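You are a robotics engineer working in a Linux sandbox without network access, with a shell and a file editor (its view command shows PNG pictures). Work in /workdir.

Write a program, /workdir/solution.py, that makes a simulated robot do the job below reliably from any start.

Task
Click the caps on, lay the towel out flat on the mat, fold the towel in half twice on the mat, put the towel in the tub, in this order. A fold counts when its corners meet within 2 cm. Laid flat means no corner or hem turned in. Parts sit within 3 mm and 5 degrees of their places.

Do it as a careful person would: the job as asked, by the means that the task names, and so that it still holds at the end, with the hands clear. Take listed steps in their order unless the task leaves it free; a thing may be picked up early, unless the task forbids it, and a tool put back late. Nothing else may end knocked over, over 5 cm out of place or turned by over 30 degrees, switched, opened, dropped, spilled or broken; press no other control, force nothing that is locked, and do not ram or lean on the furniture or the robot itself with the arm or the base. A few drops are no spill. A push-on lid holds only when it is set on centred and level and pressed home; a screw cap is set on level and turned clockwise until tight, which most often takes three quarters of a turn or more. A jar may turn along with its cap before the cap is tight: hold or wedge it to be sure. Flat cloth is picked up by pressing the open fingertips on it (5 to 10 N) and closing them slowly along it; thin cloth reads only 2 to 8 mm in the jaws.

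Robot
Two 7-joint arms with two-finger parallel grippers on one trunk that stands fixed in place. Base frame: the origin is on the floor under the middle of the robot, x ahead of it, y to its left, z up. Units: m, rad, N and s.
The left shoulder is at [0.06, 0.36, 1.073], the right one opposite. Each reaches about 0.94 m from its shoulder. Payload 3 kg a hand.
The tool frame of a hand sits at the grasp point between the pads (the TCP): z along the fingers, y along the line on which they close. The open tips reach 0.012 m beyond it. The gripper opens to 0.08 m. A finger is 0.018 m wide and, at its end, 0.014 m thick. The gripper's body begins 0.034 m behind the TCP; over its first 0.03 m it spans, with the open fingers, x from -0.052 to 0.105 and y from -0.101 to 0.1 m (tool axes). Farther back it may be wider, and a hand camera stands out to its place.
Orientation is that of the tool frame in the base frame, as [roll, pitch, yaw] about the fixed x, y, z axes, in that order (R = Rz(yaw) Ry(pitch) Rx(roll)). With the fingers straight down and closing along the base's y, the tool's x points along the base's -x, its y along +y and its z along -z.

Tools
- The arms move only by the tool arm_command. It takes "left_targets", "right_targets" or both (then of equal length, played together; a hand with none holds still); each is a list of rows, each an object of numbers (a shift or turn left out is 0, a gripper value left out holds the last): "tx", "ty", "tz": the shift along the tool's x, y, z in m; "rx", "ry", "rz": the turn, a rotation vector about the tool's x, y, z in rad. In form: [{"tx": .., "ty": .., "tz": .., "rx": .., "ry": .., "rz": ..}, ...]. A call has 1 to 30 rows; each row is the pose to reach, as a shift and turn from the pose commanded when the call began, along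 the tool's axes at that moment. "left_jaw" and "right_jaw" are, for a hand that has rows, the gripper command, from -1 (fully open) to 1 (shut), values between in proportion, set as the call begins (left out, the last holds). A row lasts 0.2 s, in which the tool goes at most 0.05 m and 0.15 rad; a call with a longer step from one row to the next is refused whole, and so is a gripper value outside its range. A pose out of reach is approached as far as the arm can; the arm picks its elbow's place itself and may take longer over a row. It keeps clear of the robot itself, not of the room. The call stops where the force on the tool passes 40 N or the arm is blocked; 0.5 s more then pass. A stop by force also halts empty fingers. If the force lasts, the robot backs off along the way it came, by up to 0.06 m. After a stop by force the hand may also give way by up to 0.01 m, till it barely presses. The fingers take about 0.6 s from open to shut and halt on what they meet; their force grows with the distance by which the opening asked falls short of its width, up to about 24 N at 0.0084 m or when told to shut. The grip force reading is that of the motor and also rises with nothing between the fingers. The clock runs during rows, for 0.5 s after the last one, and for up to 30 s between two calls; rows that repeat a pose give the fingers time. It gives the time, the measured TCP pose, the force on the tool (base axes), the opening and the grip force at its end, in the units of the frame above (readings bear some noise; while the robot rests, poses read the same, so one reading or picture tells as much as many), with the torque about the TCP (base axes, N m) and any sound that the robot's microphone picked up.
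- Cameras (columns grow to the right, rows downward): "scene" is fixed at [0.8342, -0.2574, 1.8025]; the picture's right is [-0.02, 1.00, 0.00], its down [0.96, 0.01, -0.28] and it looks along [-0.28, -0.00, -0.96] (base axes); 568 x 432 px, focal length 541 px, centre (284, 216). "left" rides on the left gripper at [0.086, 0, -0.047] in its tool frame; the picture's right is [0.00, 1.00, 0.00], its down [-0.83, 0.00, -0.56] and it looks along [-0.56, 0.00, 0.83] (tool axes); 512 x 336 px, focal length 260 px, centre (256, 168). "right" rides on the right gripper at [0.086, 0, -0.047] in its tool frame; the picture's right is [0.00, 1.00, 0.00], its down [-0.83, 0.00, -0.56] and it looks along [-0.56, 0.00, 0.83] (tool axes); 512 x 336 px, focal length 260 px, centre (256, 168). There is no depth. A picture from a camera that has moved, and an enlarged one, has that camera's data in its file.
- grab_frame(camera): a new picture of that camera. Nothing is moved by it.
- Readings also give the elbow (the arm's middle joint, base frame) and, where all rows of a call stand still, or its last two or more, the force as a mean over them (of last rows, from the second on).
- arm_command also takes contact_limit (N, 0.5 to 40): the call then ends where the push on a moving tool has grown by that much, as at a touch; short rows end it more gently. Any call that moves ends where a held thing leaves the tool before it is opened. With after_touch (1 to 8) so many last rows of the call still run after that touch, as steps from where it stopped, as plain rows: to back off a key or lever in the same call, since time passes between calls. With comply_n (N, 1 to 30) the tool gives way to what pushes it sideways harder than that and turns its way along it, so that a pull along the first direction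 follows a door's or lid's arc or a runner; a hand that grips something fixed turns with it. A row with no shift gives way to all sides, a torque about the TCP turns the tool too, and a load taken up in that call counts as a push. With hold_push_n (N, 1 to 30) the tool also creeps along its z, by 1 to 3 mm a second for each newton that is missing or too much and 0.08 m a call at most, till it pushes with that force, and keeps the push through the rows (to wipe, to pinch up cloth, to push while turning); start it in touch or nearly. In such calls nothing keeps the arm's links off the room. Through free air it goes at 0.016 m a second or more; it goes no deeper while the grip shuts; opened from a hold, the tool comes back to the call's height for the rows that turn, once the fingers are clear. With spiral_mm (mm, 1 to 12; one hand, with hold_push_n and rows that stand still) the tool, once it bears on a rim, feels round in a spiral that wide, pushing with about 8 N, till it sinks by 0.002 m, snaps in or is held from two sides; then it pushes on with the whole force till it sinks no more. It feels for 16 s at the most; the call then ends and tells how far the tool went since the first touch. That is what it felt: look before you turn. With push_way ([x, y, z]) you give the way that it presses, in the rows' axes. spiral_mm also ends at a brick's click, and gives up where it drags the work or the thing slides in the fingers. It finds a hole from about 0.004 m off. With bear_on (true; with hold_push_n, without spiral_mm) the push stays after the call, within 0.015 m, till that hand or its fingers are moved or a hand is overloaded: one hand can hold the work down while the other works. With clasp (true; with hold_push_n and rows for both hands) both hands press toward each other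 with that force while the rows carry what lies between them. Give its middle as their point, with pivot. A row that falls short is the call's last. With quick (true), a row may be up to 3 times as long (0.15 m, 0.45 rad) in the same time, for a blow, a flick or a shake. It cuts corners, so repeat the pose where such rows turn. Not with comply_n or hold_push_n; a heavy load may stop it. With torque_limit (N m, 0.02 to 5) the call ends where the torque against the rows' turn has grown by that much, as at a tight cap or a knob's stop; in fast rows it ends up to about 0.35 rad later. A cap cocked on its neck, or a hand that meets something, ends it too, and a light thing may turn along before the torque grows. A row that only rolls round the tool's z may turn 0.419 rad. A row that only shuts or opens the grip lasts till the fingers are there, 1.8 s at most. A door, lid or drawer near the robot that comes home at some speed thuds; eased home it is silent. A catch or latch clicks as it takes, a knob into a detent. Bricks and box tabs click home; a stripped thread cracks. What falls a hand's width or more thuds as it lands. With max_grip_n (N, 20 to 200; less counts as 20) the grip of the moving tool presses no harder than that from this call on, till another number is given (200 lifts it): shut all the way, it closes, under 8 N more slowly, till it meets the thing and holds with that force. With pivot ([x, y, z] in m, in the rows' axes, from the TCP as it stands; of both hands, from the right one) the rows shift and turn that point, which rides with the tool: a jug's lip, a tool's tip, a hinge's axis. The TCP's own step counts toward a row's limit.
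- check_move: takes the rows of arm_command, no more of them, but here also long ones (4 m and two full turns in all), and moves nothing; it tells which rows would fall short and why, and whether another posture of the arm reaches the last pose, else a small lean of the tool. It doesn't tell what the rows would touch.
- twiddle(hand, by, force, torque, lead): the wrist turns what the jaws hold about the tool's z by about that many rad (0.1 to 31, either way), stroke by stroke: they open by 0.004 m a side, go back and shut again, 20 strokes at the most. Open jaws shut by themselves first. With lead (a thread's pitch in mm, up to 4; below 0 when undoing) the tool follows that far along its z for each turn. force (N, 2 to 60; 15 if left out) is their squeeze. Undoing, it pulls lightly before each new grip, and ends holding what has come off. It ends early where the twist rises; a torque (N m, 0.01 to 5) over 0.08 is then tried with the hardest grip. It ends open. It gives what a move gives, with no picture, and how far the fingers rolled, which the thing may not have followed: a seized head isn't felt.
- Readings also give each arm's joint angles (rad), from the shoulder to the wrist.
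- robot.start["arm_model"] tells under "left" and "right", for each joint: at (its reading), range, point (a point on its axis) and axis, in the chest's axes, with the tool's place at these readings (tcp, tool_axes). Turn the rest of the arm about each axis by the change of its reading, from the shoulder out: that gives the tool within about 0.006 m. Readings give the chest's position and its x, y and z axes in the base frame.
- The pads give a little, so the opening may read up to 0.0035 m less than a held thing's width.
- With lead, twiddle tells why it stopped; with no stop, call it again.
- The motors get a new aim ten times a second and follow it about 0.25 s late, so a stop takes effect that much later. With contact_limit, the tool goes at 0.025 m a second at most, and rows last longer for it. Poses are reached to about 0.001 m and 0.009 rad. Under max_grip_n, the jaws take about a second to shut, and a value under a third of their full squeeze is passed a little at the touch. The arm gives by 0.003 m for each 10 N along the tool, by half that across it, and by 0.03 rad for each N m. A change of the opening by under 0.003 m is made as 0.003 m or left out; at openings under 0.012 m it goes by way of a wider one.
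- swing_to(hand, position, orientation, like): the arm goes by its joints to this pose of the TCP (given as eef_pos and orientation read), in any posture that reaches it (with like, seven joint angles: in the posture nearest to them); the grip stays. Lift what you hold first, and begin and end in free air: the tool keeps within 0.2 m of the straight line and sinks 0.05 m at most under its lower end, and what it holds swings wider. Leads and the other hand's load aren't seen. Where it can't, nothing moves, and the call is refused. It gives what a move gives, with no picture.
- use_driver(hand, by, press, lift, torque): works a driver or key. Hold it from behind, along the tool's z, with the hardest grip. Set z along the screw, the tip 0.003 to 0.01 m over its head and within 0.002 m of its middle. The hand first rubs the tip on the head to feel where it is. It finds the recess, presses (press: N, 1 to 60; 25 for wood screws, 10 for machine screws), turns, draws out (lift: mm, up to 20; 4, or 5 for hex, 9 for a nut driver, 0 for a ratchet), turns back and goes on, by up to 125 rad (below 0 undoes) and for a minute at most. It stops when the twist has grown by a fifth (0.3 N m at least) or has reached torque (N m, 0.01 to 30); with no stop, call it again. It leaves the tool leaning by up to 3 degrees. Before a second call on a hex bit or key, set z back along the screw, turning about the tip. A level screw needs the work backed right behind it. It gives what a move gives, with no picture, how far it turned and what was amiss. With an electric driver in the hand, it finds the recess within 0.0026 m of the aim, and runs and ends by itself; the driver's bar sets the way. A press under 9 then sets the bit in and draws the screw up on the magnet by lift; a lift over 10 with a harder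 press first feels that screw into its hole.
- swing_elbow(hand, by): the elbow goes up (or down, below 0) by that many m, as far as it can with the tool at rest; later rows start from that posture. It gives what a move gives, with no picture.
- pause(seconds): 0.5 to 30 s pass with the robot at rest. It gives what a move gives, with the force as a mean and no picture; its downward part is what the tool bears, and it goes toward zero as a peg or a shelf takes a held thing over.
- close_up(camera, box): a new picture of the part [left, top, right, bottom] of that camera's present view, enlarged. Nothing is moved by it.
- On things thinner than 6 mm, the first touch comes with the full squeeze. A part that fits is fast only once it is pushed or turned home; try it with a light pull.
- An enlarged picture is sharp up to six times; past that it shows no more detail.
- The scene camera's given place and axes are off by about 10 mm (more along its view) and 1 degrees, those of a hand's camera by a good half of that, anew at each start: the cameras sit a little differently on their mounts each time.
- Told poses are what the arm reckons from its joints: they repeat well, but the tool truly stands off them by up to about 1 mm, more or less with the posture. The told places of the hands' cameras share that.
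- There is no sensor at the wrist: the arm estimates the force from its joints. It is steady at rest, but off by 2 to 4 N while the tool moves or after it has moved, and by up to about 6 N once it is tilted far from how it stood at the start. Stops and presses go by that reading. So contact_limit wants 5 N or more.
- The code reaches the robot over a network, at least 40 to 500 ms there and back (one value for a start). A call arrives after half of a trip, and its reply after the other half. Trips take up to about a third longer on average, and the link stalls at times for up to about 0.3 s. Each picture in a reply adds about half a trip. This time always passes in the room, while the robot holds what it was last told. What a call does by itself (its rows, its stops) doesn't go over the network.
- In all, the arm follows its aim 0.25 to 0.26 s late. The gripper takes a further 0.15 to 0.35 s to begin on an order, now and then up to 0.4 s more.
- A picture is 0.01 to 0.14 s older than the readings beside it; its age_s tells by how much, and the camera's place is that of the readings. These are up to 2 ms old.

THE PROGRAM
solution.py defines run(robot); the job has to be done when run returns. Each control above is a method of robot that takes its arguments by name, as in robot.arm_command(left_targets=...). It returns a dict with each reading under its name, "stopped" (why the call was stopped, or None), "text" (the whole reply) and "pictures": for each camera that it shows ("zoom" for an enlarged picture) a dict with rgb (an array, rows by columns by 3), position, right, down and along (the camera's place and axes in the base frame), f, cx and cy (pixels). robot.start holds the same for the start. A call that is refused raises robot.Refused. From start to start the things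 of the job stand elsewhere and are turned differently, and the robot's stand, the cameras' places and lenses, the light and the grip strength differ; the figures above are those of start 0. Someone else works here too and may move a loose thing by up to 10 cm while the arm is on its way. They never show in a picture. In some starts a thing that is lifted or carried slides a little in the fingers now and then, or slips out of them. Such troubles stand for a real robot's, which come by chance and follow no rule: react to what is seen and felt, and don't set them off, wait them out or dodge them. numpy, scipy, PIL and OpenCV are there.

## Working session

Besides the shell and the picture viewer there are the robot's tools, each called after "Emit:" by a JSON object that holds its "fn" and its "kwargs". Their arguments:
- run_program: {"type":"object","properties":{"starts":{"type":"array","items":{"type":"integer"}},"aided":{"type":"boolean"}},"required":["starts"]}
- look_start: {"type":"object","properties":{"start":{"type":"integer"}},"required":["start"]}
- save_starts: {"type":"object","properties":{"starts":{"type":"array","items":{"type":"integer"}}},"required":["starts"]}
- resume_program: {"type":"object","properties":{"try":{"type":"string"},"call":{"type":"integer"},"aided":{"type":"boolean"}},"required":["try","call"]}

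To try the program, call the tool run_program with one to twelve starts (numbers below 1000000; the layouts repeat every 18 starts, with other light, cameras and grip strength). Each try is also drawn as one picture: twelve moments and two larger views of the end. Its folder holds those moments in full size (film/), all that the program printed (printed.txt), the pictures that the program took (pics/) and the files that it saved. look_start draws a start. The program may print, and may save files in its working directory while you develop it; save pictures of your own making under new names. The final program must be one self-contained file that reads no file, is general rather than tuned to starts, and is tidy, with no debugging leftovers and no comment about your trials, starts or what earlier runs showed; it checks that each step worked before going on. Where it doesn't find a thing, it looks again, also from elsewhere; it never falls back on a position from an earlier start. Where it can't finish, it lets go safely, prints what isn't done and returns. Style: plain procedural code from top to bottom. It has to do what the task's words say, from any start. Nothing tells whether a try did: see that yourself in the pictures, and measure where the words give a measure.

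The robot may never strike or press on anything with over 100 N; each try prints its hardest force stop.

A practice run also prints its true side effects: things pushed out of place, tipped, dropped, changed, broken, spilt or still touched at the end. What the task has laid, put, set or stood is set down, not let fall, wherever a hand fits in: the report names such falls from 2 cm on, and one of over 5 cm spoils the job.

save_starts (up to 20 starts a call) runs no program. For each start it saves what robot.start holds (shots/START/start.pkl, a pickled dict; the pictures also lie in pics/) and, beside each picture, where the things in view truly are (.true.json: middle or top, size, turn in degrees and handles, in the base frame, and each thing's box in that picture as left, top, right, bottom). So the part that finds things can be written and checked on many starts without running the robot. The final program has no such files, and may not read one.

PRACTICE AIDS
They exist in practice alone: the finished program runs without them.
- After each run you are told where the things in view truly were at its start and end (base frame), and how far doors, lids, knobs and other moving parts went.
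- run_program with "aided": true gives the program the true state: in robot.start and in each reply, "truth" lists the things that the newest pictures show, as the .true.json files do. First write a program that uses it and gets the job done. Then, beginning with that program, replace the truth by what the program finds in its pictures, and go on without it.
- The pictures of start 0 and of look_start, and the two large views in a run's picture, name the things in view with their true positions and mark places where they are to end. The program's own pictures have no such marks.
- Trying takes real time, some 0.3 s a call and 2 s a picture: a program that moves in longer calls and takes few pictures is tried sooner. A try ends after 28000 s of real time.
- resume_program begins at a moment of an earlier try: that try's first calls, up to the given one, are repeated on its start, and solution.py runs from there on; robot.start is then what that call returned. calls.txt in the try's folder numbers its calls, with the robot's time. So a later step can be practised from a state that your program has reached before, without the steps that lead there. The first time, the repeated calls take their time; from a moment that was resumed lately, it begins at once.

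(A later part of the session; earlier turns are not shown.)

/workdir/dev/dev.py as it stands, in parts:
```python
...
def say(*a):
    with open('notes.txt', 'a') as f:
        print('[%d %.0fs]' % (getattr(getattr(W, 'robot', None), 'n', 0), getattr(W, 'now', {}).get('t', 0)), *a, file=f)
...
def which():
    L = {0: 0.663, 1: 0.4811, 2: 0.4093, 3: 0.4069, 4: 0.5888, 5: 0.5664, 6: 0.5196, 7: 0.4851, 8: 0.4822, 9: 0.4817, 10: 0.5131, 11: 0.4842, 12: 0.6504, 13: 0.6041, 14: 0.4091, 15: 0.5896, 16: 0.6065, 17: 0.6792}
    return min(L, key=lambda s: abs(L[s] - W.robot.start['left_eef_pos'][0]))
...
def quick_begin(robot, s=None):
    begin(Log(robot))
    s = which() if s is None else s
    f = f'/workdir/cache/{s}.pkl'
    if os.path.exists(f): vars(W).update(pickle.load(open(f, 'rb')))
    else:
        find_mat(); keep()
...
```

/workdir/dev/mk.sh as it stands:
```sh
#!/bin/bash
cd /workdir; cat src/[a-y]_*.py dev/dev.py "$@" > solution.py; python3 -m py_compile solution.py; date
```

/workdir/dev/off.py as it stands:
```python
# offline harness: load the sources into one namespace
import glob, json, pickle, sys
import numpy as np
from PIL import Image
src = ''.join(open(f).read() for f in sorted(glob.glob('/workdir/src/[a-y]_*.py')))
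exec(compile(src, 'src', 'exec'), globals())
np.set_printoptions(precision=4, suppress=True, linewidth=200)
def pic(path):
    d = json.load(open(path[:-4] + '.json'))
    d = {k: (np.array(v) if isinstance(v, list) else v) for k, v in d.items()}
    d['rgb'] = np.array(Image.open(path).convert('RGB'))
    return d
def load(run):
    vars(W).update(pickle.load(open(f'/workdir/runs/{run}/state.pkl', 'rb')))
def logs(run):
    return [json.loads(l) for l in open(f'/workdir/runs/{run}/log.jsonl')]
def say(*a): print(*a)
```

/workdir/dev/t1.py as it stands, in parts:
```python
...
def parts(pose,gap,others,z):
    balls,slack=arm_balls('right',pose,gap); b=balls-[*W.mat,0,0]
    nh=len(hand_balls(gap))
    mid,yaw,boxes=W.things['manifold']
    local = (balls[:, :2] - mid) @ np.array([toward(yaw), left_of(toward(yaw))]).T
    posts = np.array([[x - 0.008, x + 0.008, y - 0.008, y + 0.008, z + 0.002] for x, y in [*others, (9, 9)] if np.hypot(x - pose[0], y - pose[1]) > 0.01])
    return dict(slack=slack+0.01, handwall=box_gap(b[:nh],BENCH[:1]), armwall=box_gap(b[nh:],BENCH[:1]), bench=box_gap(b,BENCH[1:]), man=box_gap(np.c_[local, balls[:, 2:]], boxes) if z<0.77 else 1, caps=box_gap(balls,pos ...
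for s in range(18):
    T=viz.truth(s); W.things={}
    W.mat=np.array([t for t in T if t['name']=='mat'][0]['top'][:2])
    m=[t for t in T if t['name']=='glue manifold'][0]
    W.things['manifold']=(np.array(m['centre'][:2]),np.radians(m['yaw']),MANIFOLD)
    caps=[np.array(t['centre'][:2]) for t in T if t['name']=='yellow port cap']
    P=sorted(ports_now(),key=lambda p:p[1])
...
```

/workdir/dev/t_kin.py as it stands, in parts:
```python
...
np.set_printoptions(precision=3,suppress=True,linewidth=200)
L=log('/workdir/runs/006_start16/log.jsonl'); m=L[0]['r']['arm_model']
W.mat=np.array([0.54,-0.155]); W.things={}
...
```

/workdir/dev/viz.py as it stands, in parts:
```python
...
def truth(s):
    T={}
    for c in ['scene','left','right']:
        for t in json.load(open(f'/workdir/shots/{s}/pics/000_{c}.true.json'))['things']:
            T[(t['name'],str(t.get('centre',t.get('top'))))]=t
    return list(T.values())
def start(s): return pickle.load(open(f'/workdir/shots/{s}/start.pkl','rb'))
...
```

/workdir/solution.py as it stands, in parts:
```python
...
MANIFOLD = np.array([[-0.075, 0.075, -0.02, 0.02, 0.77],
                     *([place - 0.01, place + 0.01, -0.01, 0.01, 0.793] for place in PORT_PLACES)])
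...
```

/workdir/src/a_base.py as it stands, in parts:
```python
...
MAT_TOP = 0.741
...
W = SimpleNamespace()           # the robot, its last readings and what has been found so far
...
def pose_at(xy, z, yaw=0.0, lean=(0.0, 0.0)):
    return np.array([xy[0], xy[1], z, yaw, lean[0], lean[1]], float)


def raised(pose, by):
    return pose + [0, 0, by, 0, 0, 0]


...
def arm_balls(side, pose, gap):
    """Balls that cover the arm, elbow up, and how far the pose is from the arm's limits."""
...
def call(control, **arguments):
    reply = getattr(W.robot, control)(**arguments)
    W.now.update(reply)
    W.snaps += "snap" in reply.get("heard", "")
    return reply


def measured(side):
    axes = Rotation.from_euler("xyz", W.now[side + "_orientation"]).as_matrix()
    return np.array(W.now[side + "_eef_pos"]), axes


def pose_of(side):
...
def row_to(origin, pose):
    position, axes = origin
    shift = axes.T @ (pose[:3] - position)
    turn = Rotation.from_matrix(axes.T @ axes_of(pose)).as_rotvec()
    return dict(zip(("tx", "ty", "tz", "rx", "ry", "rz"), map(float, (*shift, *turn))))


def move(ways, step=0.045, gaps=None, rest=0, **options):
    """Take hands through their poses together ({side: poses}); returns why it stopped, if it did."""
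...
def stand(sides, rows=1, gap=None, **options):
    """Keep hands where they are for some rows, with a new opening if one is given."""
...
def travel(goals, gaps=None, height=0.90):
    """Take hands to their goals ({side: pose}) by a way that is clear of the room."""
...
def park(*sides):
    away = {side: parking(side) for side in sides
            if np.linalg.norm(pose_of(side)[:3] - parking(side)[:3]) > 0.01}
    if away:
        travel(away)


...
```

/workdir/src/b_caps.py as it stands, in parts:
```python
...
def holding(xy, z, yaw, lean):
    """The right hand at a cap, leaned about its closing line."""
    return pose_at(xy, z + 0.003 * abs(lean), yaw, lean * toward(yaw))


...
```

```bash
cd /workdir; python3 - <<'E'
src0=open('/workdir/dev/t1.py').read(); exec(src0[:src0.index('for s in range(18)')])
st=viz.start(2); print([ (j['at'],j['range']) for j in st['arm_model']['right']['joints']] if 'joints' in st['arm_model']['right'] else st['arm_model']['right'])
for s,c in [(2,(0.345,-0.493)),(15,(0.359,-0.708)),(12,(0.513,-0.61)),(9,(0.47,-0.557))]:
    T=viz.truth(s); W.things={}
    W.mat=np.array([t for t in T if t['name']=='mat'][0]['top'][:2])
    m=[t for t in T if t['name']=='glue manifold'][0]
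    W.things['manifold']=(np.array(m['centre'][:2]),np.radians(m['yaw']),MANIFOLD)
    caps=[np.array(t['centre'][:2]) for t in T if t['name']=='yellow port cap']
    print(s,c,m['centre'],m['yaw'],np.array(caps).tolist())
    for l in (0.3,0.5,0.7):
        for y in (-1.2,-1.6,-2.0,-2.4):
            print('  ',l,y,{k:round(1000*v) for k,v in parts(holding(np.array(c),CAP_HOLD,y,l),0.036,caps,CAP_HOLD).items()})
E
```

```text
{'at': [-0.04922, -0.46269, 0.00105, 2.55918, 0.00035, 1.0458, -0.04869], 'range': [[-2.86234, 2.86234], [-1.72788, 1.72788], [-2.86234, 2.86234], [0.10472, 3.03687], [-2.86234, 2.86234], [-0.57596, 3.12414], [-3.64774, 2.07694]], 'point': [[0.06, -0.36, 0.0], [0.06, -0.36, 0.0], [-0.0809, -0.3531, 0.2828], [-0.0071, -0.3566, 0.3196], [0.366, -0.3747, 0.1983], [0.366, -0.3747, 0.1983], [0.4538, -0.379, 0.0912]], 'axis': [[0.0, 0.0, 1.0], [0.0492, 0.9988, 0.0], [-0.4458, 0.022, 0.8948], [0.0484, 0.9988, -0.0004], [0.8639, -0.042, -0.5018], [0.0485, 0.9988, -0.0001], [-0.0008, -0.0001, -1.0]], 'slides': [False, False, False, False, False, False, False], 'tcp': [0.4537, -0.379, -0.0088], 'tool_axes': [[-1.0, -0.0002, 0.0008], [-0.0002, 1.0, -0.0001], [-0.0008, -0.0001, -1.0]]}
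2 (0.345, -0.493) [0.472, -0.353, 0.764] -76.0 [[0.345, -0.493], [0.463, -0.461], [0.516, -0.494], [0.598, -0.404]]
   0.3 -1.2 {'slack': -95, 'handwall': 11, 'armwall': -40, 'bench': 236, 'man': 45, 'caps': 44, 'table': 21}
   0.3 -1.6 {'slack': -97, 'handwall': 20, 'armwall': -25, 'bench': 229, 'man': 44, 'caps': 32, 'table': 21}
   0.3 -2.0 {'slack': -91, 'handwall': 6, 'armwall': -16, 'bench': 227, 'man': 54, 'caps': 46, 'table': 21}
   0.3 -2.4 {'slack': -86, 'handwall': -23, 'armwall': -10, 'bench': 235, 'man': 29, 'caps': 34, 'table': 21}
   0.5 -1.2 {'slack': -96, 'handwall': 19, 'armwall': -2, 'bench': 239, 'man': 44, 'caps': 46, 'table': 1}
   0.5 -1.6 {'slack': -94, 'handwall': 32, 'armwall': 1, 'bench': 228, 'man': 38, 'caps': 27, 'table': 1}
   0.5 -2.0 {'slack': -90, 'handwall': 14, 'armwall': 4, 'bench': 220, 'man': 52, 'caps': 37, 'table': 1}
   0.5 -2.4 {'slack': -88, 'handwall': -17, 'armwall': 5, 'bench': 226, 'man': 25, 'caps': 28, 'table': 1}
   0.7 -1.2 {'slack': -105, 'handwall': 28, 'armwall': 16, 'bench': 242, 'man': 43, 'caps': 47, 'table': -20}
   0.7 -1.6 {'slack': -100, 'handwall': 45, 'armwall': 21, 'bench': 228, 'man': 33, 'caps': 21, 'table': -20}
   0.7 -2.0 {'slack': -94, 'handwall': 22, 'armwall': 22, 'bench': 212, 'man': 46, 'caps': 29, 'table': -20}
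   0.7 -2.4 {'slack': -91, 'handwall': -11, 'armwall': 18, 'bench': 213, 'man': 26, 'caps': 28, 'table': -20}
15 (0.359, -0.708) [0.549, -0.657, 0.763] 98.0 [[0.64, -0.639], [0.411, -0.626], [0.359, -0.708], [0.471, -0.627]]
   0.3 -1.2 {'slack': -102, 'handwall': -4, 'armwall': -59, 'bench': 222, 'man': 81, 'caps': 34, 'table': 21}
   0.3 -1.6 {'slack': -65, 'handwall': 5, 'armwall': -32, 'bench': 215, 'man': 73, 'caps': 32, 'table': 21}
   0.3 -2.0 {'slack': -32, 'handwall': -9, 'armwall': 8, 'bench': 215, 'man': 76, 'caps': 7, 'table': 21}
   0.3 -2.4 {'slack': -34, 'handwall': -38, 'armwall': 26, 'bench': 221, 'man': 72, 'caps': 12, 'table': 21}
   0.5 -1.2 {'slack': -80, 'handwall': 4, 'armwall': -7, 'bench': 225, 'man': 83, 'caps': 26, 'table': 1}
   0.5 -1.6 {'slack': -66, 'handwall': 17, 'armwall': 12, 'bench': 214, 'man': 71, 'caps': 27, 'table': 1}
   0.5 -2.0 {'slack': -55, 'handwall': -1, 'armwall': 31, 'bench': 207, 'man': 71, 'caps': -10, 'table': 1}
   0.5 -2.4 {'slack': -54, 'handwall': -32, 'armwall': 39, 'bench': 215, 'man': 69, 'caps': 1, 'table': 1}
   0.7 -1.2 {'slack': -90, 'handwall': 13, 'armwall': 27, 'bench': 228, 'man': 85, 'caps': 18, 'table': -20}
   0.7 -1.6 {'slack': -78, 'handwall': 30, 'armwall': 52, 'bench': 214, 'man': 69, 'caps': 26, 'table': -20}
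   0.7 -2.0 {'slack': -70, 'handwall': 7, 'armwall': 61, 'bench': 198, 'man': 64, 'caps': -13, 'table': -20}
   0.7 -2.4 {'slack': -66, 'handwall': -26, 'armwall': 58, 'bench': 202, 'man': 68, 'caps': 0, 'table': -20}
12 (0.513, -0.61) [0.667, -0.472, 0.764] 106.0 [[0.513, -0.61], [0.471, -0.577], [0.721, -0.607], [0.465, -0.48]]
   0.3 -1.2 {'slack': -24, 'handwall': -6, 'armwall': -39, 'bench': 168, 'man': 71, 'caps': 19, 'table': 21}
   0.3 -1.6 {'slack': -3, 'handwall': 3, 'armwall': 2, 'bench': 161, 'man': 65, 'caps': 19, 'table': 21}
   0.3 -2.0 {'slack': -17, 'handwall': -11, 'armwall': 19, 'bench': 162, 'man': 80, 'caps': 13, 'table': 21}
   0.3 -2.4 {'slack': -37, 'handwall': -40, 'armwall': 22, 'bench': 167, 'man': 56, 'caps': 13, 'table': 21}
   0.5 -1.2 {'slack': -54, 'handwall': 2, 'armwall': -5, 'bench': 172, 'man': 70, 'caps': 8, 'table': 1}
   0.5 -1.6 {'slack': -38, 'handwall': 15, 'armwall': 22, 'bench': 161, 'man': 61, 'caps': 17, 'table': 1}
   0.5 -2.0 {'slack': -40, 'handwall': -3, 'armwall': 39, 'bench': 155, 'man': 77, 'caps': 13, 'table': 1}
   0.5 -2.4 {'slack': -51, 'handwall': -34, 'armwall': 39, 'bench': 165, 'man': 52, 'caps': 13, 'table': 1}
   0.7 -1.2 {'slack': -67, 'handwall': 11, 'armwall': 34, 'bench': 175, 'man': 70, 'caps': 9, 'table': -20}
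   0.7 -1.6 {'slack': -57, 'handwall': 28, 'armwall': 56, 'bench': 160, 'man': 58, 'caps': 15, 'table': -20}
   0.7 -2.0 {'slack': -54, 'handwall': 5, 'armwall': 68, 'bench': 146, 'man': 61, 'caps': 12, 'table': -20}
   0.7 -2.4 {'slack': -60, 'handwall': -28, 'armwall': 61, 'bench': 151, 'man': 53, 'caps': 13, 'table': -20}
9 (0.47, -0.557) [0.58, -0.519, 0.763] -151.0 [[0.47, -0.557], [0.372, -0.393], [0.572, -0.432], [0.418, -0.428]]
   0.3 -1.2 {'slack': -65, 'handwall': -3, 'armwall': -44, 'bench': 162, 'man': 0, 'caps': 19, 'table': 21}
   0.3 -1.6 {'slack': -34, 'handwall': 6, 'armwall': -15, 'bench': 154, 'man': -10, 'caps': 39, 'table': 21}
   0.3 -2.0 {'slack': -36, 'handwall': -8, 'armwall': 7, 'bench': 155, 'man': -10, 'caps': 45, 'table': 21}
   0.3 -2.4 {'slack': -50, 'handwall': -37, 'armwall': 13, 'bench': 160, 'man': 2, 'caps': 40, 'table': 21}
   0.5 -1.2 {'slack': -66, 'handwall': 5, 'armwall': -3, 'bench': 165, 'man': 1, 'caps': 7, 'table': 1}
   0.5 -1.6 {'slack': -56, 'handwall': 18, 'armwall': 17, 'bench': 154, 'man': -14, 'caps': 33, 'table': 1}
   0.5 -2.0 {'slack': -55, 'handwall': 0, 'armwall': 32, 'bench': 149, 'man': -14, 'caps': 38, 'table': 1}
   0.5 -2.4 {'slack': -63, 'handwall': -31, 'armwall': 33, 'bench': 158, 'man': -4, 'caps': 32, 'table': 1}
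   0.7 -1.2 {'slack': -78, 'handwall': 14, 'armwall': 33, 'bench': 168, 'man': 5, 'caps': 8, 'table': -20}
   0.7 -1.6 {'slack': -70, 'handwall': 31, 'armwall': 45, 'bench': 153, 'man': -10, 'caps': 33, 'table': -20}
   0.7 -2.0 {'slack': -67, 'handwall': 8, 'armwall': 50, 'bench': 139, 'man': -10, 'caps': 39, 'table': -20}
   0.7 -2.4 {'slack': -70, 'handwall': -25, 'armwall': 47, 'bench': 144, 'man': -9, 'caps': 29, 'table': -20}
```

```bash
cd /workdir; cat > dev/x7.py <<'E'
def arm(tag):
    say(tag, pose_of('right'), 'elbow', np.array(W.now['right_elbow']), 'model', arm_balls('right', pose_of('right'), 0)[0][-2:, :3].mean(0), np.round(W.now['right_joint angles'], 2), W.now.get('stopped'))
def run(robot):
    quick_begin(robot); park('left')
    s = which()
    if s == 15:
        P = pose_at(W.mat + [-0.1, -0.05], 0.9, -0.8)
        travel({'right': P}); arm('at')
        r = call('swing_elbow', hand='right', by=-0.04); arm('down'); say(r['text'][-200:])
        r = call('swing_elbow', hand='right', by=0.2); arm('up'); say(r['text'][-200:])
        j = np.array(W.now['right_joint angles']) + [0.9, 0.2, -1.0, 0, 0.9, 0, -0.5]
        r = call('swing_to', hand='right', position=W.now['right_eef_pos'], orientation=W.now['right_orientation'], like=list(map(float, j))); arm('swung'); say(r['text'][-200:])
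        for k in range(2):
            move({'right': holding(W.mat + [-0.18, -0.25], 0.84, -1.57, 0.25)}); arm('a')
            move({'right': holding(W.mat + [-0.18, -0.25], 0.79, -1.57, 0.25)}); arm('b')
            move({'right': holding(W.mat + [0.05, -0.2], 0.86, 0, 0)}); arm('c')
        stand(['right'], 25); arm('wait')
        r = call('swing_elbow', hand='right', by=-0.04); arm('down')
        r = call('swing_elbow', hand='right', by=0.2); arm('up')
        move({'right': holding(W.mat + [0.0, -0.1], 0.86, 0, 0)})
        r = call('check_move', right_targets=[row_to(measured('right'), holding(W.mat + [-0.18, -0.25], 0.84, -1.57, 0.5))]); say(r['text'])
    else:
        stand(['right'], 1, 0.0)
        xy = W.mat + ([-0.08, 0.05] if s == 10 else [0, 0])
        tests = [(0, (0, 0)), (0, (-0.8, 0)), (0, (-1.0, 0)), (0, (-1.15, 0)), (0, (0.45, 0)), (0, (0.6, 0)), (0, (0.75, 0))] if s == 1 else [(0, (0, 0.4)), (0, (0, 0.5)), (0, (0, 0.65)), (0, (0, -0.5)), (0, (0, -0.65)), (0, (-0.5, 0.4)), (0, (0.4, 0.4))]
        for yaw, lean in tests:
            if s == 1 and lean[0] < -0.5: yaw, lean = 1.57, (0, lean[0])
            P = pose_at(xy, 0.84, yaw, lean)
            b = arm_balls('right', P, 0)[0]; need = 0.84 - (b[:, 2] - b[:, 3]).min()
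            move({'right': [pose_at(xy, 0.86, yaw, lean), pose_at(xy, MAT_TOP + need + 0.025, yaw, lean)]})
            st = move({'right': pose_at(xy, 0.745, yaw, lean)}, step=0.002, contact_limit=5)
            say(yaw, lean, 'model', round(need, 4), 'touch', round(pose_of('right')[2] - MAT_TOP, 4), pose_of('right')[3:], W.now['right_contact_force'], W.now['right_torque'], (st or '')[:70])
            move({'right': raised(pose_of('right'), 0.06)})
E
dev/mk.sh dev/x7.py
```

```text
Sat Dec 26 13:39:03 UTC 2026
```

Emit:
{"fn": "run_program", "kwargs": {"starts": [1,10,15]}}

```text
start 1: the program ran to its end; ended at 47 s after 23 calls; force stops 1, the hardest at 40 N; side effects: none; picture: runs/010_start1/film.png
truly, at the start (base frame, m): glue manifold middle [0.603, -0.413, 0.763], turned -91.0 degrees; yellow port cap middle [0.523, -0.399, 0.749], turned -16.0 degrees; yellow port cap middle [0.415, -0.439, 0.749], turned 48.0 degrees; yellow port cap middle [0.362, -0.449, 0.749], turned -148.0 degrees; yellow port cap middle [0.371, -0.409, 0.749], turned 178.0 degrees; towel middle [0.683, 0.158, 0.756], its own corners [[0.659, 0.152, 0.741], [0.666, 0.093, 0.78], [0.669, 0.089, 0.774], [0.68, 0.276, 0.741]], 28% lying open; mat top [0.54, -0.155, 0.741], turned -90.0 degrees; tub top [0.44, 0.17, 0.744], turned -90.0 degrees; tub middle [0.44, 0.17, 0.765], turned -90.0 degrees; scrap tray middle [0.72, -0.425, 0.755], turned -90.0 degrees; filter bell middle [0.785, -0.295, 0.777], turned -90.0 degrees; black thumb nut middle [0.815, -0.36, 0.749], turned -90.0 degrees; rubber stamp middle [0.49, 0.455, 0.918], turned -90.0 degrees; burnt screen middle [0.79, 0.005, 0.765], turned -90.0 degrees; new screen middle [0.775, -0.055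, 0.765], turned -90.0 degrees; test record slip middle [0.375, 0.44, 0.881], its own corners [[0.325, 0.474, 0.88], [0.325, 0.406, 0.881], [0.425, 0.406, 0.88], [0.425, 0.474, 0.88]], 100% lying open
truly, at the end (base frame, m): glue manifold middle [0.603, -0.413, 0.763], turned -91.0 degrees; yellow port cap middle [0.523, -0.399, 0.749], turned -16.0 degrees; yellow port cap middle [0.415, -0.439, 0.749], turned 48.0 degrees; yellow port cap middle [0.362, -0.449, 0.749], turned -148.0 degrees; yellow port cap middle [0.371, -0.409, 0.749], turned 178.0 degrees; towel middle [0.683, 0.158, 0.756], its own corners [[0.659, 0.152, 0.741], [0.666, 0.093, 0.78], [0.669, 0.089, 0.774], [0.68, 0.276, 0.741]], 28% lying open; mat top [0.54, -0.155, 0.741], turned -90.0 degrees; tub top [0.44, 0.17, 0.744], turned -90.0 degrees; test record slip middle [0.375, 0.44, 0.881], its own corners [[0.325, 0.474, 0.88], [0.325, 0.406, 0.881], [0.425, 0.406, 0.88], [0.425, 0.474, 0.88]], 100% lying open; rubber stamp middle [0.49, 0.455, 0.918], turned -90.0 degrees; new screen middle [0.775, -0.055, 0.765], turned -90.0 degrees; glue filter base middle [0.795, -0.17, 0.803], turned -90.0 degrees; burnt screen middle [0.79, 0.005, 0.765], turned -90.0 degrees; filter bell middle [0.785, -0.295, 0.777], turned -90.0 degrees; tub middle [0.44, 0.17, 0.765], turned -90.0 degrees; scrap tray middle [0.72, -0.425, 0.755], turned -90.0 degrees

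start 10: the program ran to its end; ended at 53 s after 23 calls; force stops 0; side effects: none; picture: runs/010_start10/film.png
truly, at the start (base frame, m): glue manifold middle [0.615, -0.501, 0.764], turned -143.0 degrees; yellow port cap middle [0.693, -0.644, 0.749], turned -116.0 degrees; yellow port cap middle [0.513, -0.521, 0.749], turned -1.0 degrees; yellow port cap middle [0.472, -0.533, 0.749], turned -5.0 degrees; yellow port cap middle [0.595, -0.611, 0.749], turned 43.0 degrees; towel middle [0.743, -0.022, 0.755], its own corners [[0.722, -0.019, 0.741], [0.71, -0.094, 0.744], [0.711, -0.079, 0.749], [0.802, 0.087, 0.741]], 29% lying open; mat top [0.64, -0.305, 0.741], turned -90.0 degrees; tub top [0.54, 0.02, 0.744], turned -90.0 degrees; tub middle [0.54, 0.02, 0.765], turned -90.0 degrees; test record slip middle [0.475, 0.29, 0.881], its own corners [[0.425, 0.324, 0.88], [0.425, 0.256, 0.881], [0.525, 0.256, 0.88], [0.525, 0.324, 0.88]], 100% lying open
truly, at the end (base frame, m): glue manifold middle [0.615, -0.501, 0.764], turned -143.0 degrees; yellow port cap middle [0.693, -0.644, 0.749], turned -116.0 degrees; yellow port cap middle [0.513, -0.521, 0.749], turned -1.0 degrees; yellow port cap middle [0.472, -0.533, 0.749], turned -5.0 degrees; yellow port cap middle [0.595, -0.611, 0.749], turned 43.0 degrees; towel middle [0.743, -0.022, 0.755], its own corners [[0.722, -0.019, 0.741], [0.71, -0.094, 0.744], [0.711, -0.079, 0.749], [0.802, 0.087, 0.741]], 29% lying open; mat top [0.64, -0.305, 0.741], turned -90.0 degrees; tub top [0.54, 0.02, 0.744], turned -90.0 degrees; test record slip middle [0.475, 0.29, 0.881], its own corners [[0.425, 0.324, 0.88], [0.425, 0.256, 0.881], [0.525, 0.256, 0.88], [0.525, 0.324, 0.88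]], 100% lying open; tub middle [0.54, 0.02, 0.765], turned -90.0 degrees; new screen middle [0.875, -0.205, 0.765], turned -90.0 degrees; glue filter base middle [0.895, -0.32, 0.803], turned -90.0 degrees; burnt screen middle [0.89, -0.145, 0.765], turned -90.0 degrees; filter bell middle [0.885, -0.445, 0.777], turned -90.0 degrees; screen retainer middle [0.92, -0.085, 0.745], turned -90.0 degrees; scrap tray middle [0.82, -0.575, 0.755], turned -90.0 degrees

start 15: the program ran to its end; ended at 36 s after 16 calls; force stops 0; side effects: none; picture: runs/010_start15/film.png
truly, at the start (base frame, m): glue manifold middle [0.549, -0.657, 0.763], turned 98.0 degrees; yellow port cap middle [0.64, -0.639, 0.749], turned -30.0 degrees; yellow port cap middle [0.411, -0.626, 0.749], turned -138.0 degrees; yellow port cap middle [0.359, -0.708, 0.749], turned -63.0 degrees; yellow port cap middle [0.471, -0.627, 0.749], turned 5.0 degrees; towel middle [0.711, -0.031, 0.755], its own corners [[0.69, -0.037, 0.741], [0.692, -0.111, 0.743], [0.672, -0.082, 0.761], [0.751, 0.063, 0.741]], 28% lying open; mat top [0.54, -0.355, 0.741], turned -90.0 degrees; tub top [0.44, -0.03, 0.744], turned -90.0 degrees; rubber stamp middle [0.49, 0.255, 0.918], turned -90.0 degrees; tub middle [0.44, -0.03, 0.765], turned -90.0 degrees; test record slip middle [0.375, 0.24, 0.881], its own corners [[0.325, 0.274, 0.88], [0.325, 0.206, 0.881], [0.425, 0.206, 0.88], [0.425, 0.274, 0.88]], 100% lying open; stem guide block middle [0.59, 0.335, 0.895], turned -96.0 degrees; scrap tray middle [0.72, -0.625, 0.755], turned -90.0 degrees; filter bell middle [0.785, -0.495, 0.777], turned -90.0 degrees; burnt screen middle [0.79, -0.195, 0.765], turned -90.0 degrees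; screen retainer middle [0.82, -0.135, 0.745], turned -90.0 degrees
truly, at the end (base frame, m): glue manifold middle [0.549, -0.657, 0.763], turned 98.0 degrees; yellow port cap middle [0.64, -0.639, 0.749], turned -30.0 degrees; yellow port cap middle [0.411, -0.626, 0.749], turned -138.0 degrees; yellow port cap middle [0.359, -0.708, 0.749], turned -63.0 degrees; yellow port cap middle [0.471, -0.627, 0.749], turned 5.0 degrees; towel middle [0.711, -0.031, 0.755], its own corners [[0.69, -0.037, 0.741], [0.692, -0.111, 0.743], [0.672, -0.082, 0.761], [0.751, 0.063, 0.741]], 28% lying open; mat top [0.54, -0.355, 0.741], turned -90.0 degrees; tub top [0.44, -0.03, 0.744], turned -90.0 degrees; rubber stamp middle [0.49, 0.255, 0.918], turned -90.0 degrees; test record slip middle [0.375, 0.24, 0.881], its own corners [[0.325, 0.274, 0.88], [0.325, 0.206, 0.881], [0.425, 0.206, 0.88], [0.425, 0.274, 0.88]], 100% lying open; test record slip middle [0.379, 0.312, 0.881], its own corners [[0.329, 0.346, 0.88], [0.329, 0.278, 0.88], [0.429, 0.278, 0.88], [0.429, 0.346, 0.88]], 100% lying open; filter bell middle [0.785, -0.495, 0.777], turned -90.0 degrees; stem guide block middle [0.59, 0.335, 0.895], turned -96.0 degrees; scrap tray middle [0.72, -0.625, 0.755], turned -90.0 degrees; glue filter base middle [0.795, -0.37, 0.803], turned -90.0 degrees; black thumb nut middle [0.815, -0.56, 0.749], turned -90.0 degrees
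```

```bash
cd /workdir; cat runs/010_start{1,10,15}/notes.txt | cut -c1-330
```

```text
[4 9s] 0 (0, 0) model 0.011 touch 0.0124 [-0.0004 -0.     -0.0004] [2.1, 0.3, 2.3] [0.01, 0.09, -0.09] stopped in row 15 (right hand): the force on the tool passed its limit
[7 17s] 1.57 (0, -0.8) model 0.0104 touch 0.0152 [ 1.5691 -0.0042 -0.798 ] [0.8, 0.1, 1.8] [0.12, -0.11, -0.24] stopped in row 13 (right hand): the force on the tool changed by as mu
[10 24s] 1.57 (0, -1.0) model 0.0202 touch 0.0199 [ 1.5696  0.0011 -1.002 ] [3.5, 1.6, 0.4] [0.0, -0.02, -0.56] stopped in row 15 (right hand): the force on the tool changed by as mu
[13 30s] 1.57 (0, -1.15) model 0.0294 touch 0.0297 [ 1.5709  0.0003 -1.152 ] [1.8, 1.0, -0.4] [0.02, -0.09, -0.34] stopped in row 15 (right hand): the force on the tool changed by as mu
[16 39s] 0 (0.45, 0) model 0.0108 touch 0.0151 [-0.0008  0.447   0.003 ] [-0.3, 0.4, 2.2] [0.12, 0.08, -0.08] stopped in row 13 (right hand): the force on the tool changed by as mu
[18 40s] ODD stopped in row 3 (right hand): the arm was blocked (forearm on something outside); the commanded pose is now the measured one []
[19 42s] 0 (0.6, 0) model 0.0262 touch 0.0539 [ 0.0037  0.6051 -0.0088] [4.2, -1.6, -0.3] [0.16, 0.34, 0.02] stopped in row 2 (right hand): the arm was blocked (forearm on somethi
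[20 42s] ODD stopped in row 2 (right hand): the arm was blocked (forearm on something outside); the commanded pose is now the measured one []
[21 43s] ODD stopped in row 2 (right hand): the arm was blocked; the commanded pose is now the measured one []
[22 46s] 0 (0.75, 0) model 0.0418 touch 0.0629 [0.0148 0.619  0.0017] [2.4, -1.6, -0.8] [0.2, 0.03, -0.06] stopped in row 2 (right hand): the arm was blocked (forearm on somethi
[23 46s] ODD stopped in row 2 (right hand): the arm was blocked; the commanded pose is now the measured one []
[4 10s] 0 (0, 0.4) model 0.0132 touch 0.0166 [0.0026 0.0041 0.4026] [1.3, 1.3, 1.7] [-0.16, 0.06, 0.2] stopped in row 13 (right hand): the force on the tool changed by as mu
[7 16s] 0 (0, 0.5) model 0.0157 touch 0.0173 [-0.0021 -0.001   0.5006] [1.1, 1.0, 0.8] [-0.16, 0.15, 0.25] stopped in row 14 (right hand): the force on the tool changed by as mu
[10 23s] 0 (0, 0.65) model 0.0308 touch 0.0285 [-0.0016  0.001   0.6436] [-0.2, 0.9, 1.7] [-0.2, 0.01, -0.12] stopped in row 17 (right hand): the force on the tool changed by as mu
[13 31s] 0 (0, -0.5) model 0.0157 touch 0.0171 [-0.0004  0.003  -0.4986] [-1.6, 0.3, 2.1] [0.02, -0.07, 0.16] stopped in row 14 (right hand): the force on the tool changed by as mu
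[16 37s] 0 (0, -0.65) model 0.0308 touch 0.0286 [ 0.0069  0.0002 -0.6476] [-0.9, -0.3, 0.8] [-0.05, 0.07, 0.29] stopped in row 17 (right hand): the force on the tool changed by as mu
[19 45s] 0 (-0.5, 0.4) model 0.0174 touch 0.019 [ 0.0032 -0.5031  0.4   ] [3.0, -0.9, 2.1] [-0.04, 0.01, 0.06] stopped in row 13 (right hand): the force on the tool changed by as mu
[22 52s] 0 (0.4, 0.4) model 0.0146 touch 0.0188 [-0.0011  0.3951  0.3922] [-0.2, 2.2, 0.1] [-0.12, 0.03, 0.05] stopped in row 13 (right hand): the force on the tool changed by as mu
[2 4s] at [ 0.4407 -0.404   0.9001 -0.8046  0.001  -0.0019] elbow [ 0.0929 -0.3469  1.3982] model [ 0.0912 -0.3636  1.3985] [-0.41 -0.17  0.31  2.78  0.1   0.52  0.62] None
[3 6s] down [ 0.4403 -0.4048  0.9001 -0.8026  0.0004  0.0004] elbow [ 0.1051 -0.2122  1.361 ] model [ 0.091  -0.3637  1.3985] [-1.32 -0.49  1.33  2.72  0.79  0.71  0.13] None
[3 6s] , -0.494, 1.33, 2.724, 0.787, 0.709, 0.129]
right_elbow: [0.1051, -0.2122, 1.361]
chest position: [0.0002, 0.0001, 1.0731]
chest axes: [[1.0, 0.0001, 0.0], [-0.0001, 1.0, -0.0002], [0.0, 0.0002, 1.0]]
[4 6s] ODD None ['right hand out of reach, approached as far as the arm can: row 1']
[4 8s] up [ 0.4403 -0.4052  0.8999 -0.8026  0.0004  0.0004] elbow [ 0.096  -0.322   1.3948] model [ 0.0912 -0.3637  1.3985] [-0.75 -0.2   0.68  2.77  0.24  0.54  0.51] None
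[4 8s] 0.096, -0.322, 1.3948]
right hand out of reach, approached as far as the arm can: row 1
chest position: [0.0001, -0.0006, 1.0731]
chest axes: [[1.0, 0.0, 0.0], [0.0, 1.0, 0.0006], [0.0, -0.0006, 1.0]]
[5 10s] swung [ 0.4403 -0.4053  0.8997 -0.8026  0.0018 -0.001 ] elbow [ 0.0951 -0.327   1.3961] model [ 0.0913 -0.3637  1.3985] [-0.69 -0.19  0.62  2.77  0.22  0.53  0.53] None
[5 10s] -0.693, -0.19, 0.616, 2.773, 0.216, 0.534, 0.532]
right_elbow: [0.0951, -0.327, 1.3961]
chest position: [0.0001, -0.0003, 1.0731]
chest axes: [[1.0, 0.0, 0.0], [0.0, 1.0, 0.0002], [0.0, -0.0002, 1.0]]
[6 12s] a [ 0.36   -0.6042  0.8411 -1.5704  0.0017 -0.25  ] elbow [ 0.124  -0.4371  1.3838] model [ 0.1317 -0.432   1.3838] [-1.3   0.06  0.52  2.77 -0.99  0.25  1.74] None
[7 14s] b [ 0.3605 -0.6044  0.7907 -1.5683 -0.0049 -0.248 ] elbow [ 0.1691 -0.4759  1.3579] model [ 0.1782 -0.484   1.3515] [-0.82  0.25  0.01  2.66 -1.33  0.18  2.07] None
[8 17s] c [ 0.5906 -0.5544  0.8608  0.0036  0.005  -0.0016] elbow [ 0.205  -0.5142  1.322 ] model [ 0.2396 -0.4258  1.3382] [-1.08  0.49  0.72  2.15 -0.52  0.67  0.  ] None
[9 20s] a [ 0.3598 -0.6037  0.8409 -1.5748 -0.0026 -0.249 ] elbow [ 0.1279 -0.431   1.3838] model [ 0.1317 -0.4314  1.384 ] [-1.01  0.05  0.24  2.78 -0.95  0.24  1.72] None
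[10 22s] b [ 0.3609 -0.6042  0.791  -1.5713 -0.0056 -0.248 ] elbow [ 0.173  -0.4718  1.3591] model [ 0.178  -0.4834  1.3519] [-0.76  0.25 -0.05  2.67 -1.31  0.17  2.06] None
[11 25s] c [ 0.5898 -0.5536  0.8609  0.0066  0.001  -0.0056] elbow [ 0.208  -0.5069  1.3239] model [ 0.2392 -0.4254  1.3386] [-1.03  0.48  0.68  2.15 -0.49  0.66 -0.02] None
[12 31s] wait [ 0.5896 -0.5541  0.8605  0.0036  0.005  -0.0036] elbow [ 0.2069 -0.5071  1.3249] model [ 0.2391 -0.4256  1.3386] [-1.04  0.48  0.68  2.15 -0.49  0.66 -0.02] None
[13 32s] down [ 0.5892 -0.5537  0.8608  0.0036  0.007  -0.0056] elbow [ 0.176  -0.5791  1.2861] model [ 0.2386 -0.4253  1.3391] [-1.38  0.71  1.05  2.12 -0.88  0.83  0.22] None
[14 32s] ODD None ['right hand out of reach, approached as far as the arm can: row 1']
[14 34s] up [ 0.5895 -0.5533  0.861   0.0016  0.007  -0.0016] elbow [ 0.214  -0.4902  1.3299] model [ 0.2387 -0.4252  1.339 ] [-0.92  0.44  0.56  2.16 -0.39  0.63 -0.09] None
[16 36s] every row is in reach
```

```bash
cd /workdir; cat dev/kin.py; cat > dev/t2.py <<'E'
exec(open('/workdir/dev/off.py').read())
def fk(m,q):
    R=np.eye(3); t=np.zeros(3); P=[];A=[]
    for at,p,a,x in zip(m['at'],m['point'],m['axis'],q):
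        p=np.array(p); a=np.array(a)
        P.append(R@p+t); A.append(R@a)
        r=cv2.Rodrigues(a/np.linalg.norm(a)*(x-at))[0]
        t=t+R@(p-r@p); R=R@r
    off=np.array([0,0,1.0729])
    return R@np.array(m['tcp'])+t+off, R@np.array(m['tool_axes']).T, np.array(P)+off, np.array(A)
def servo(m,q,pos,ax,Wt,it=4,damp=1e-4,pull=0,rest=None):
    rng=np.array(m['range'])
    for _ in range(it):
        p,R,P,A=fk(m,q)
        J=np.vstack([np.cross(A,p-P).T,A.T])
        e=np.r_[pos-p,cv2.Rodrigues(ax@R.T)[0][:,0]]
        Ji=Wt[:,None]*J.T@np.linalg.inv((J*Wt)@J.T+damp*np.eye(6))
        q=np.clip(q+Ji@e+(pull*(np.eye(7)-Ji@J)@(rest-q) if pull else 0),rng[:,0],rng[:,1])
    return q
import os
cases=[]
for run in sorted(glob.glob('/workdir/runs/00[89]_*')+glob.glob('/workdir/runs/010_*')):
    L=logs(os.path.basename(run)); M=L[0]['r']['arm_model']; prev=L[0]['r']
    for d in L[1:]:
        r=d['r']
        if 'right_eef_pos' not in r: continue
        if d['call']=='arm_command' and not r.get('stopped') and 'right_targets' in d['kw'] and len(d['kw']['right_targets'])>3 and 'hold_push_n' not in d['kw'] and 'contact_limit' not in d['kw']:
            p0=np.array(prev['right_eef_pos']); R0=Rotation.from_euler('xyz',prev['right_orientation']).as_matrix()
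            path=[(p0+R0@[w.get(k,0) for k in('tx','ty','tz')],R0@Rotation.from_rotvec([w.get(k,0) for k in('rx','ry','rz')]).as_matrix()) for w in d['kw']['right_targets']]
            cases.append((M['right'],np.array(prev['right_joint angles']),path,np.array(r['right_joint angles']),np.array(L[0]['r']['right_joint angles'])))
        prev=r
print(len(cases))
def errs(Wt,pull=0,restk=0):
    E=[]
    for m,q,path,q1,q00 in cases:
        for pos,ax in path: q=servo(m,q,pos,ax,Wt,2,pull=pull,rest=q00)
        E.append(q-q1)
    return np.array(E)
if __name__=='__main__':
    for pull in (0,0.003,0.01,0.03):
        E=errs(np.ones(7),pull); print(pull,np.median(abs(E),0),np.percentile(abs(E),90,axis=0),abs(E).max(0))
    print('nochange',np.percentile([abs(c[1][2]-c[3][2]) for c in cases],[50,90]))
E
python3 dev/t2.py
```

```text
import numpy as np, json
from scipy.spatial.transform import Rotation as Rot
def fk(m,q):
    R=np.eye(3); t=np.zeros(3); pts=[]; axes=[]
    for p,a,q0,qi in zip(m['point'],m['axis'],m['at'],q):
        p=np.array(p); a=np.array(a); a=a/np.linalg.norm(a)
        pts.append(R@p+t); axes.append(R@a)
        Q=Rot.from_rotvec(a*(qi-q0)).as_matrix()
        t=t+R@(p-Q@p); R=R@Q
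    c=np.array([0,0,1.073])
    return np.array(pts)+c,np.array(axes),R@np.array(m['tcp'])+t+c,R@np.array(m['tool_axes']).T
def log(path): return [json.loads(l) for l in open(path)]
81
0 [0.0082 0.002  0.0082 0.0023 0.0058 0.0041 0.0067] [0.0537 0.008  0.0487 0.0066 0.0297 0.0125 0.0179] [0.4371 0.0197 0.443  0.0431 0.1428 0.1854 0.0917]
0.003 [0.0131 0.0025 0.0117 0.002  0.0078 0.0043 0.0078] [0.0615 0.0147 0.0591 0.0074 0.0484 0.0202 0.0414] [0.4308 0.0609 0.4366 0.042  0.1261 0.1824 0.0807]
0.01 [0.0214 0.0036 0.0187 0.0031 0.0118 0.0067 0.0117] [0.1383 0.0384 0.1333 0.0118 0.0898 0.0352 0.0664] [0.4156 0.1554 0.4213 0.0394 0.2349 0.1755 0.1693]
0.03 [0.0556 0.0042 0.0569 0.0041 0.018  0.0098 0.0139] [0.3509 0.0941 0.3445 0.0229 0.2143 0.0753 0.1405] [0.5377 0.2708 0.5322 0.0589 0.518  0.2379 0.3703]
nochange [0.145 0.427]
```

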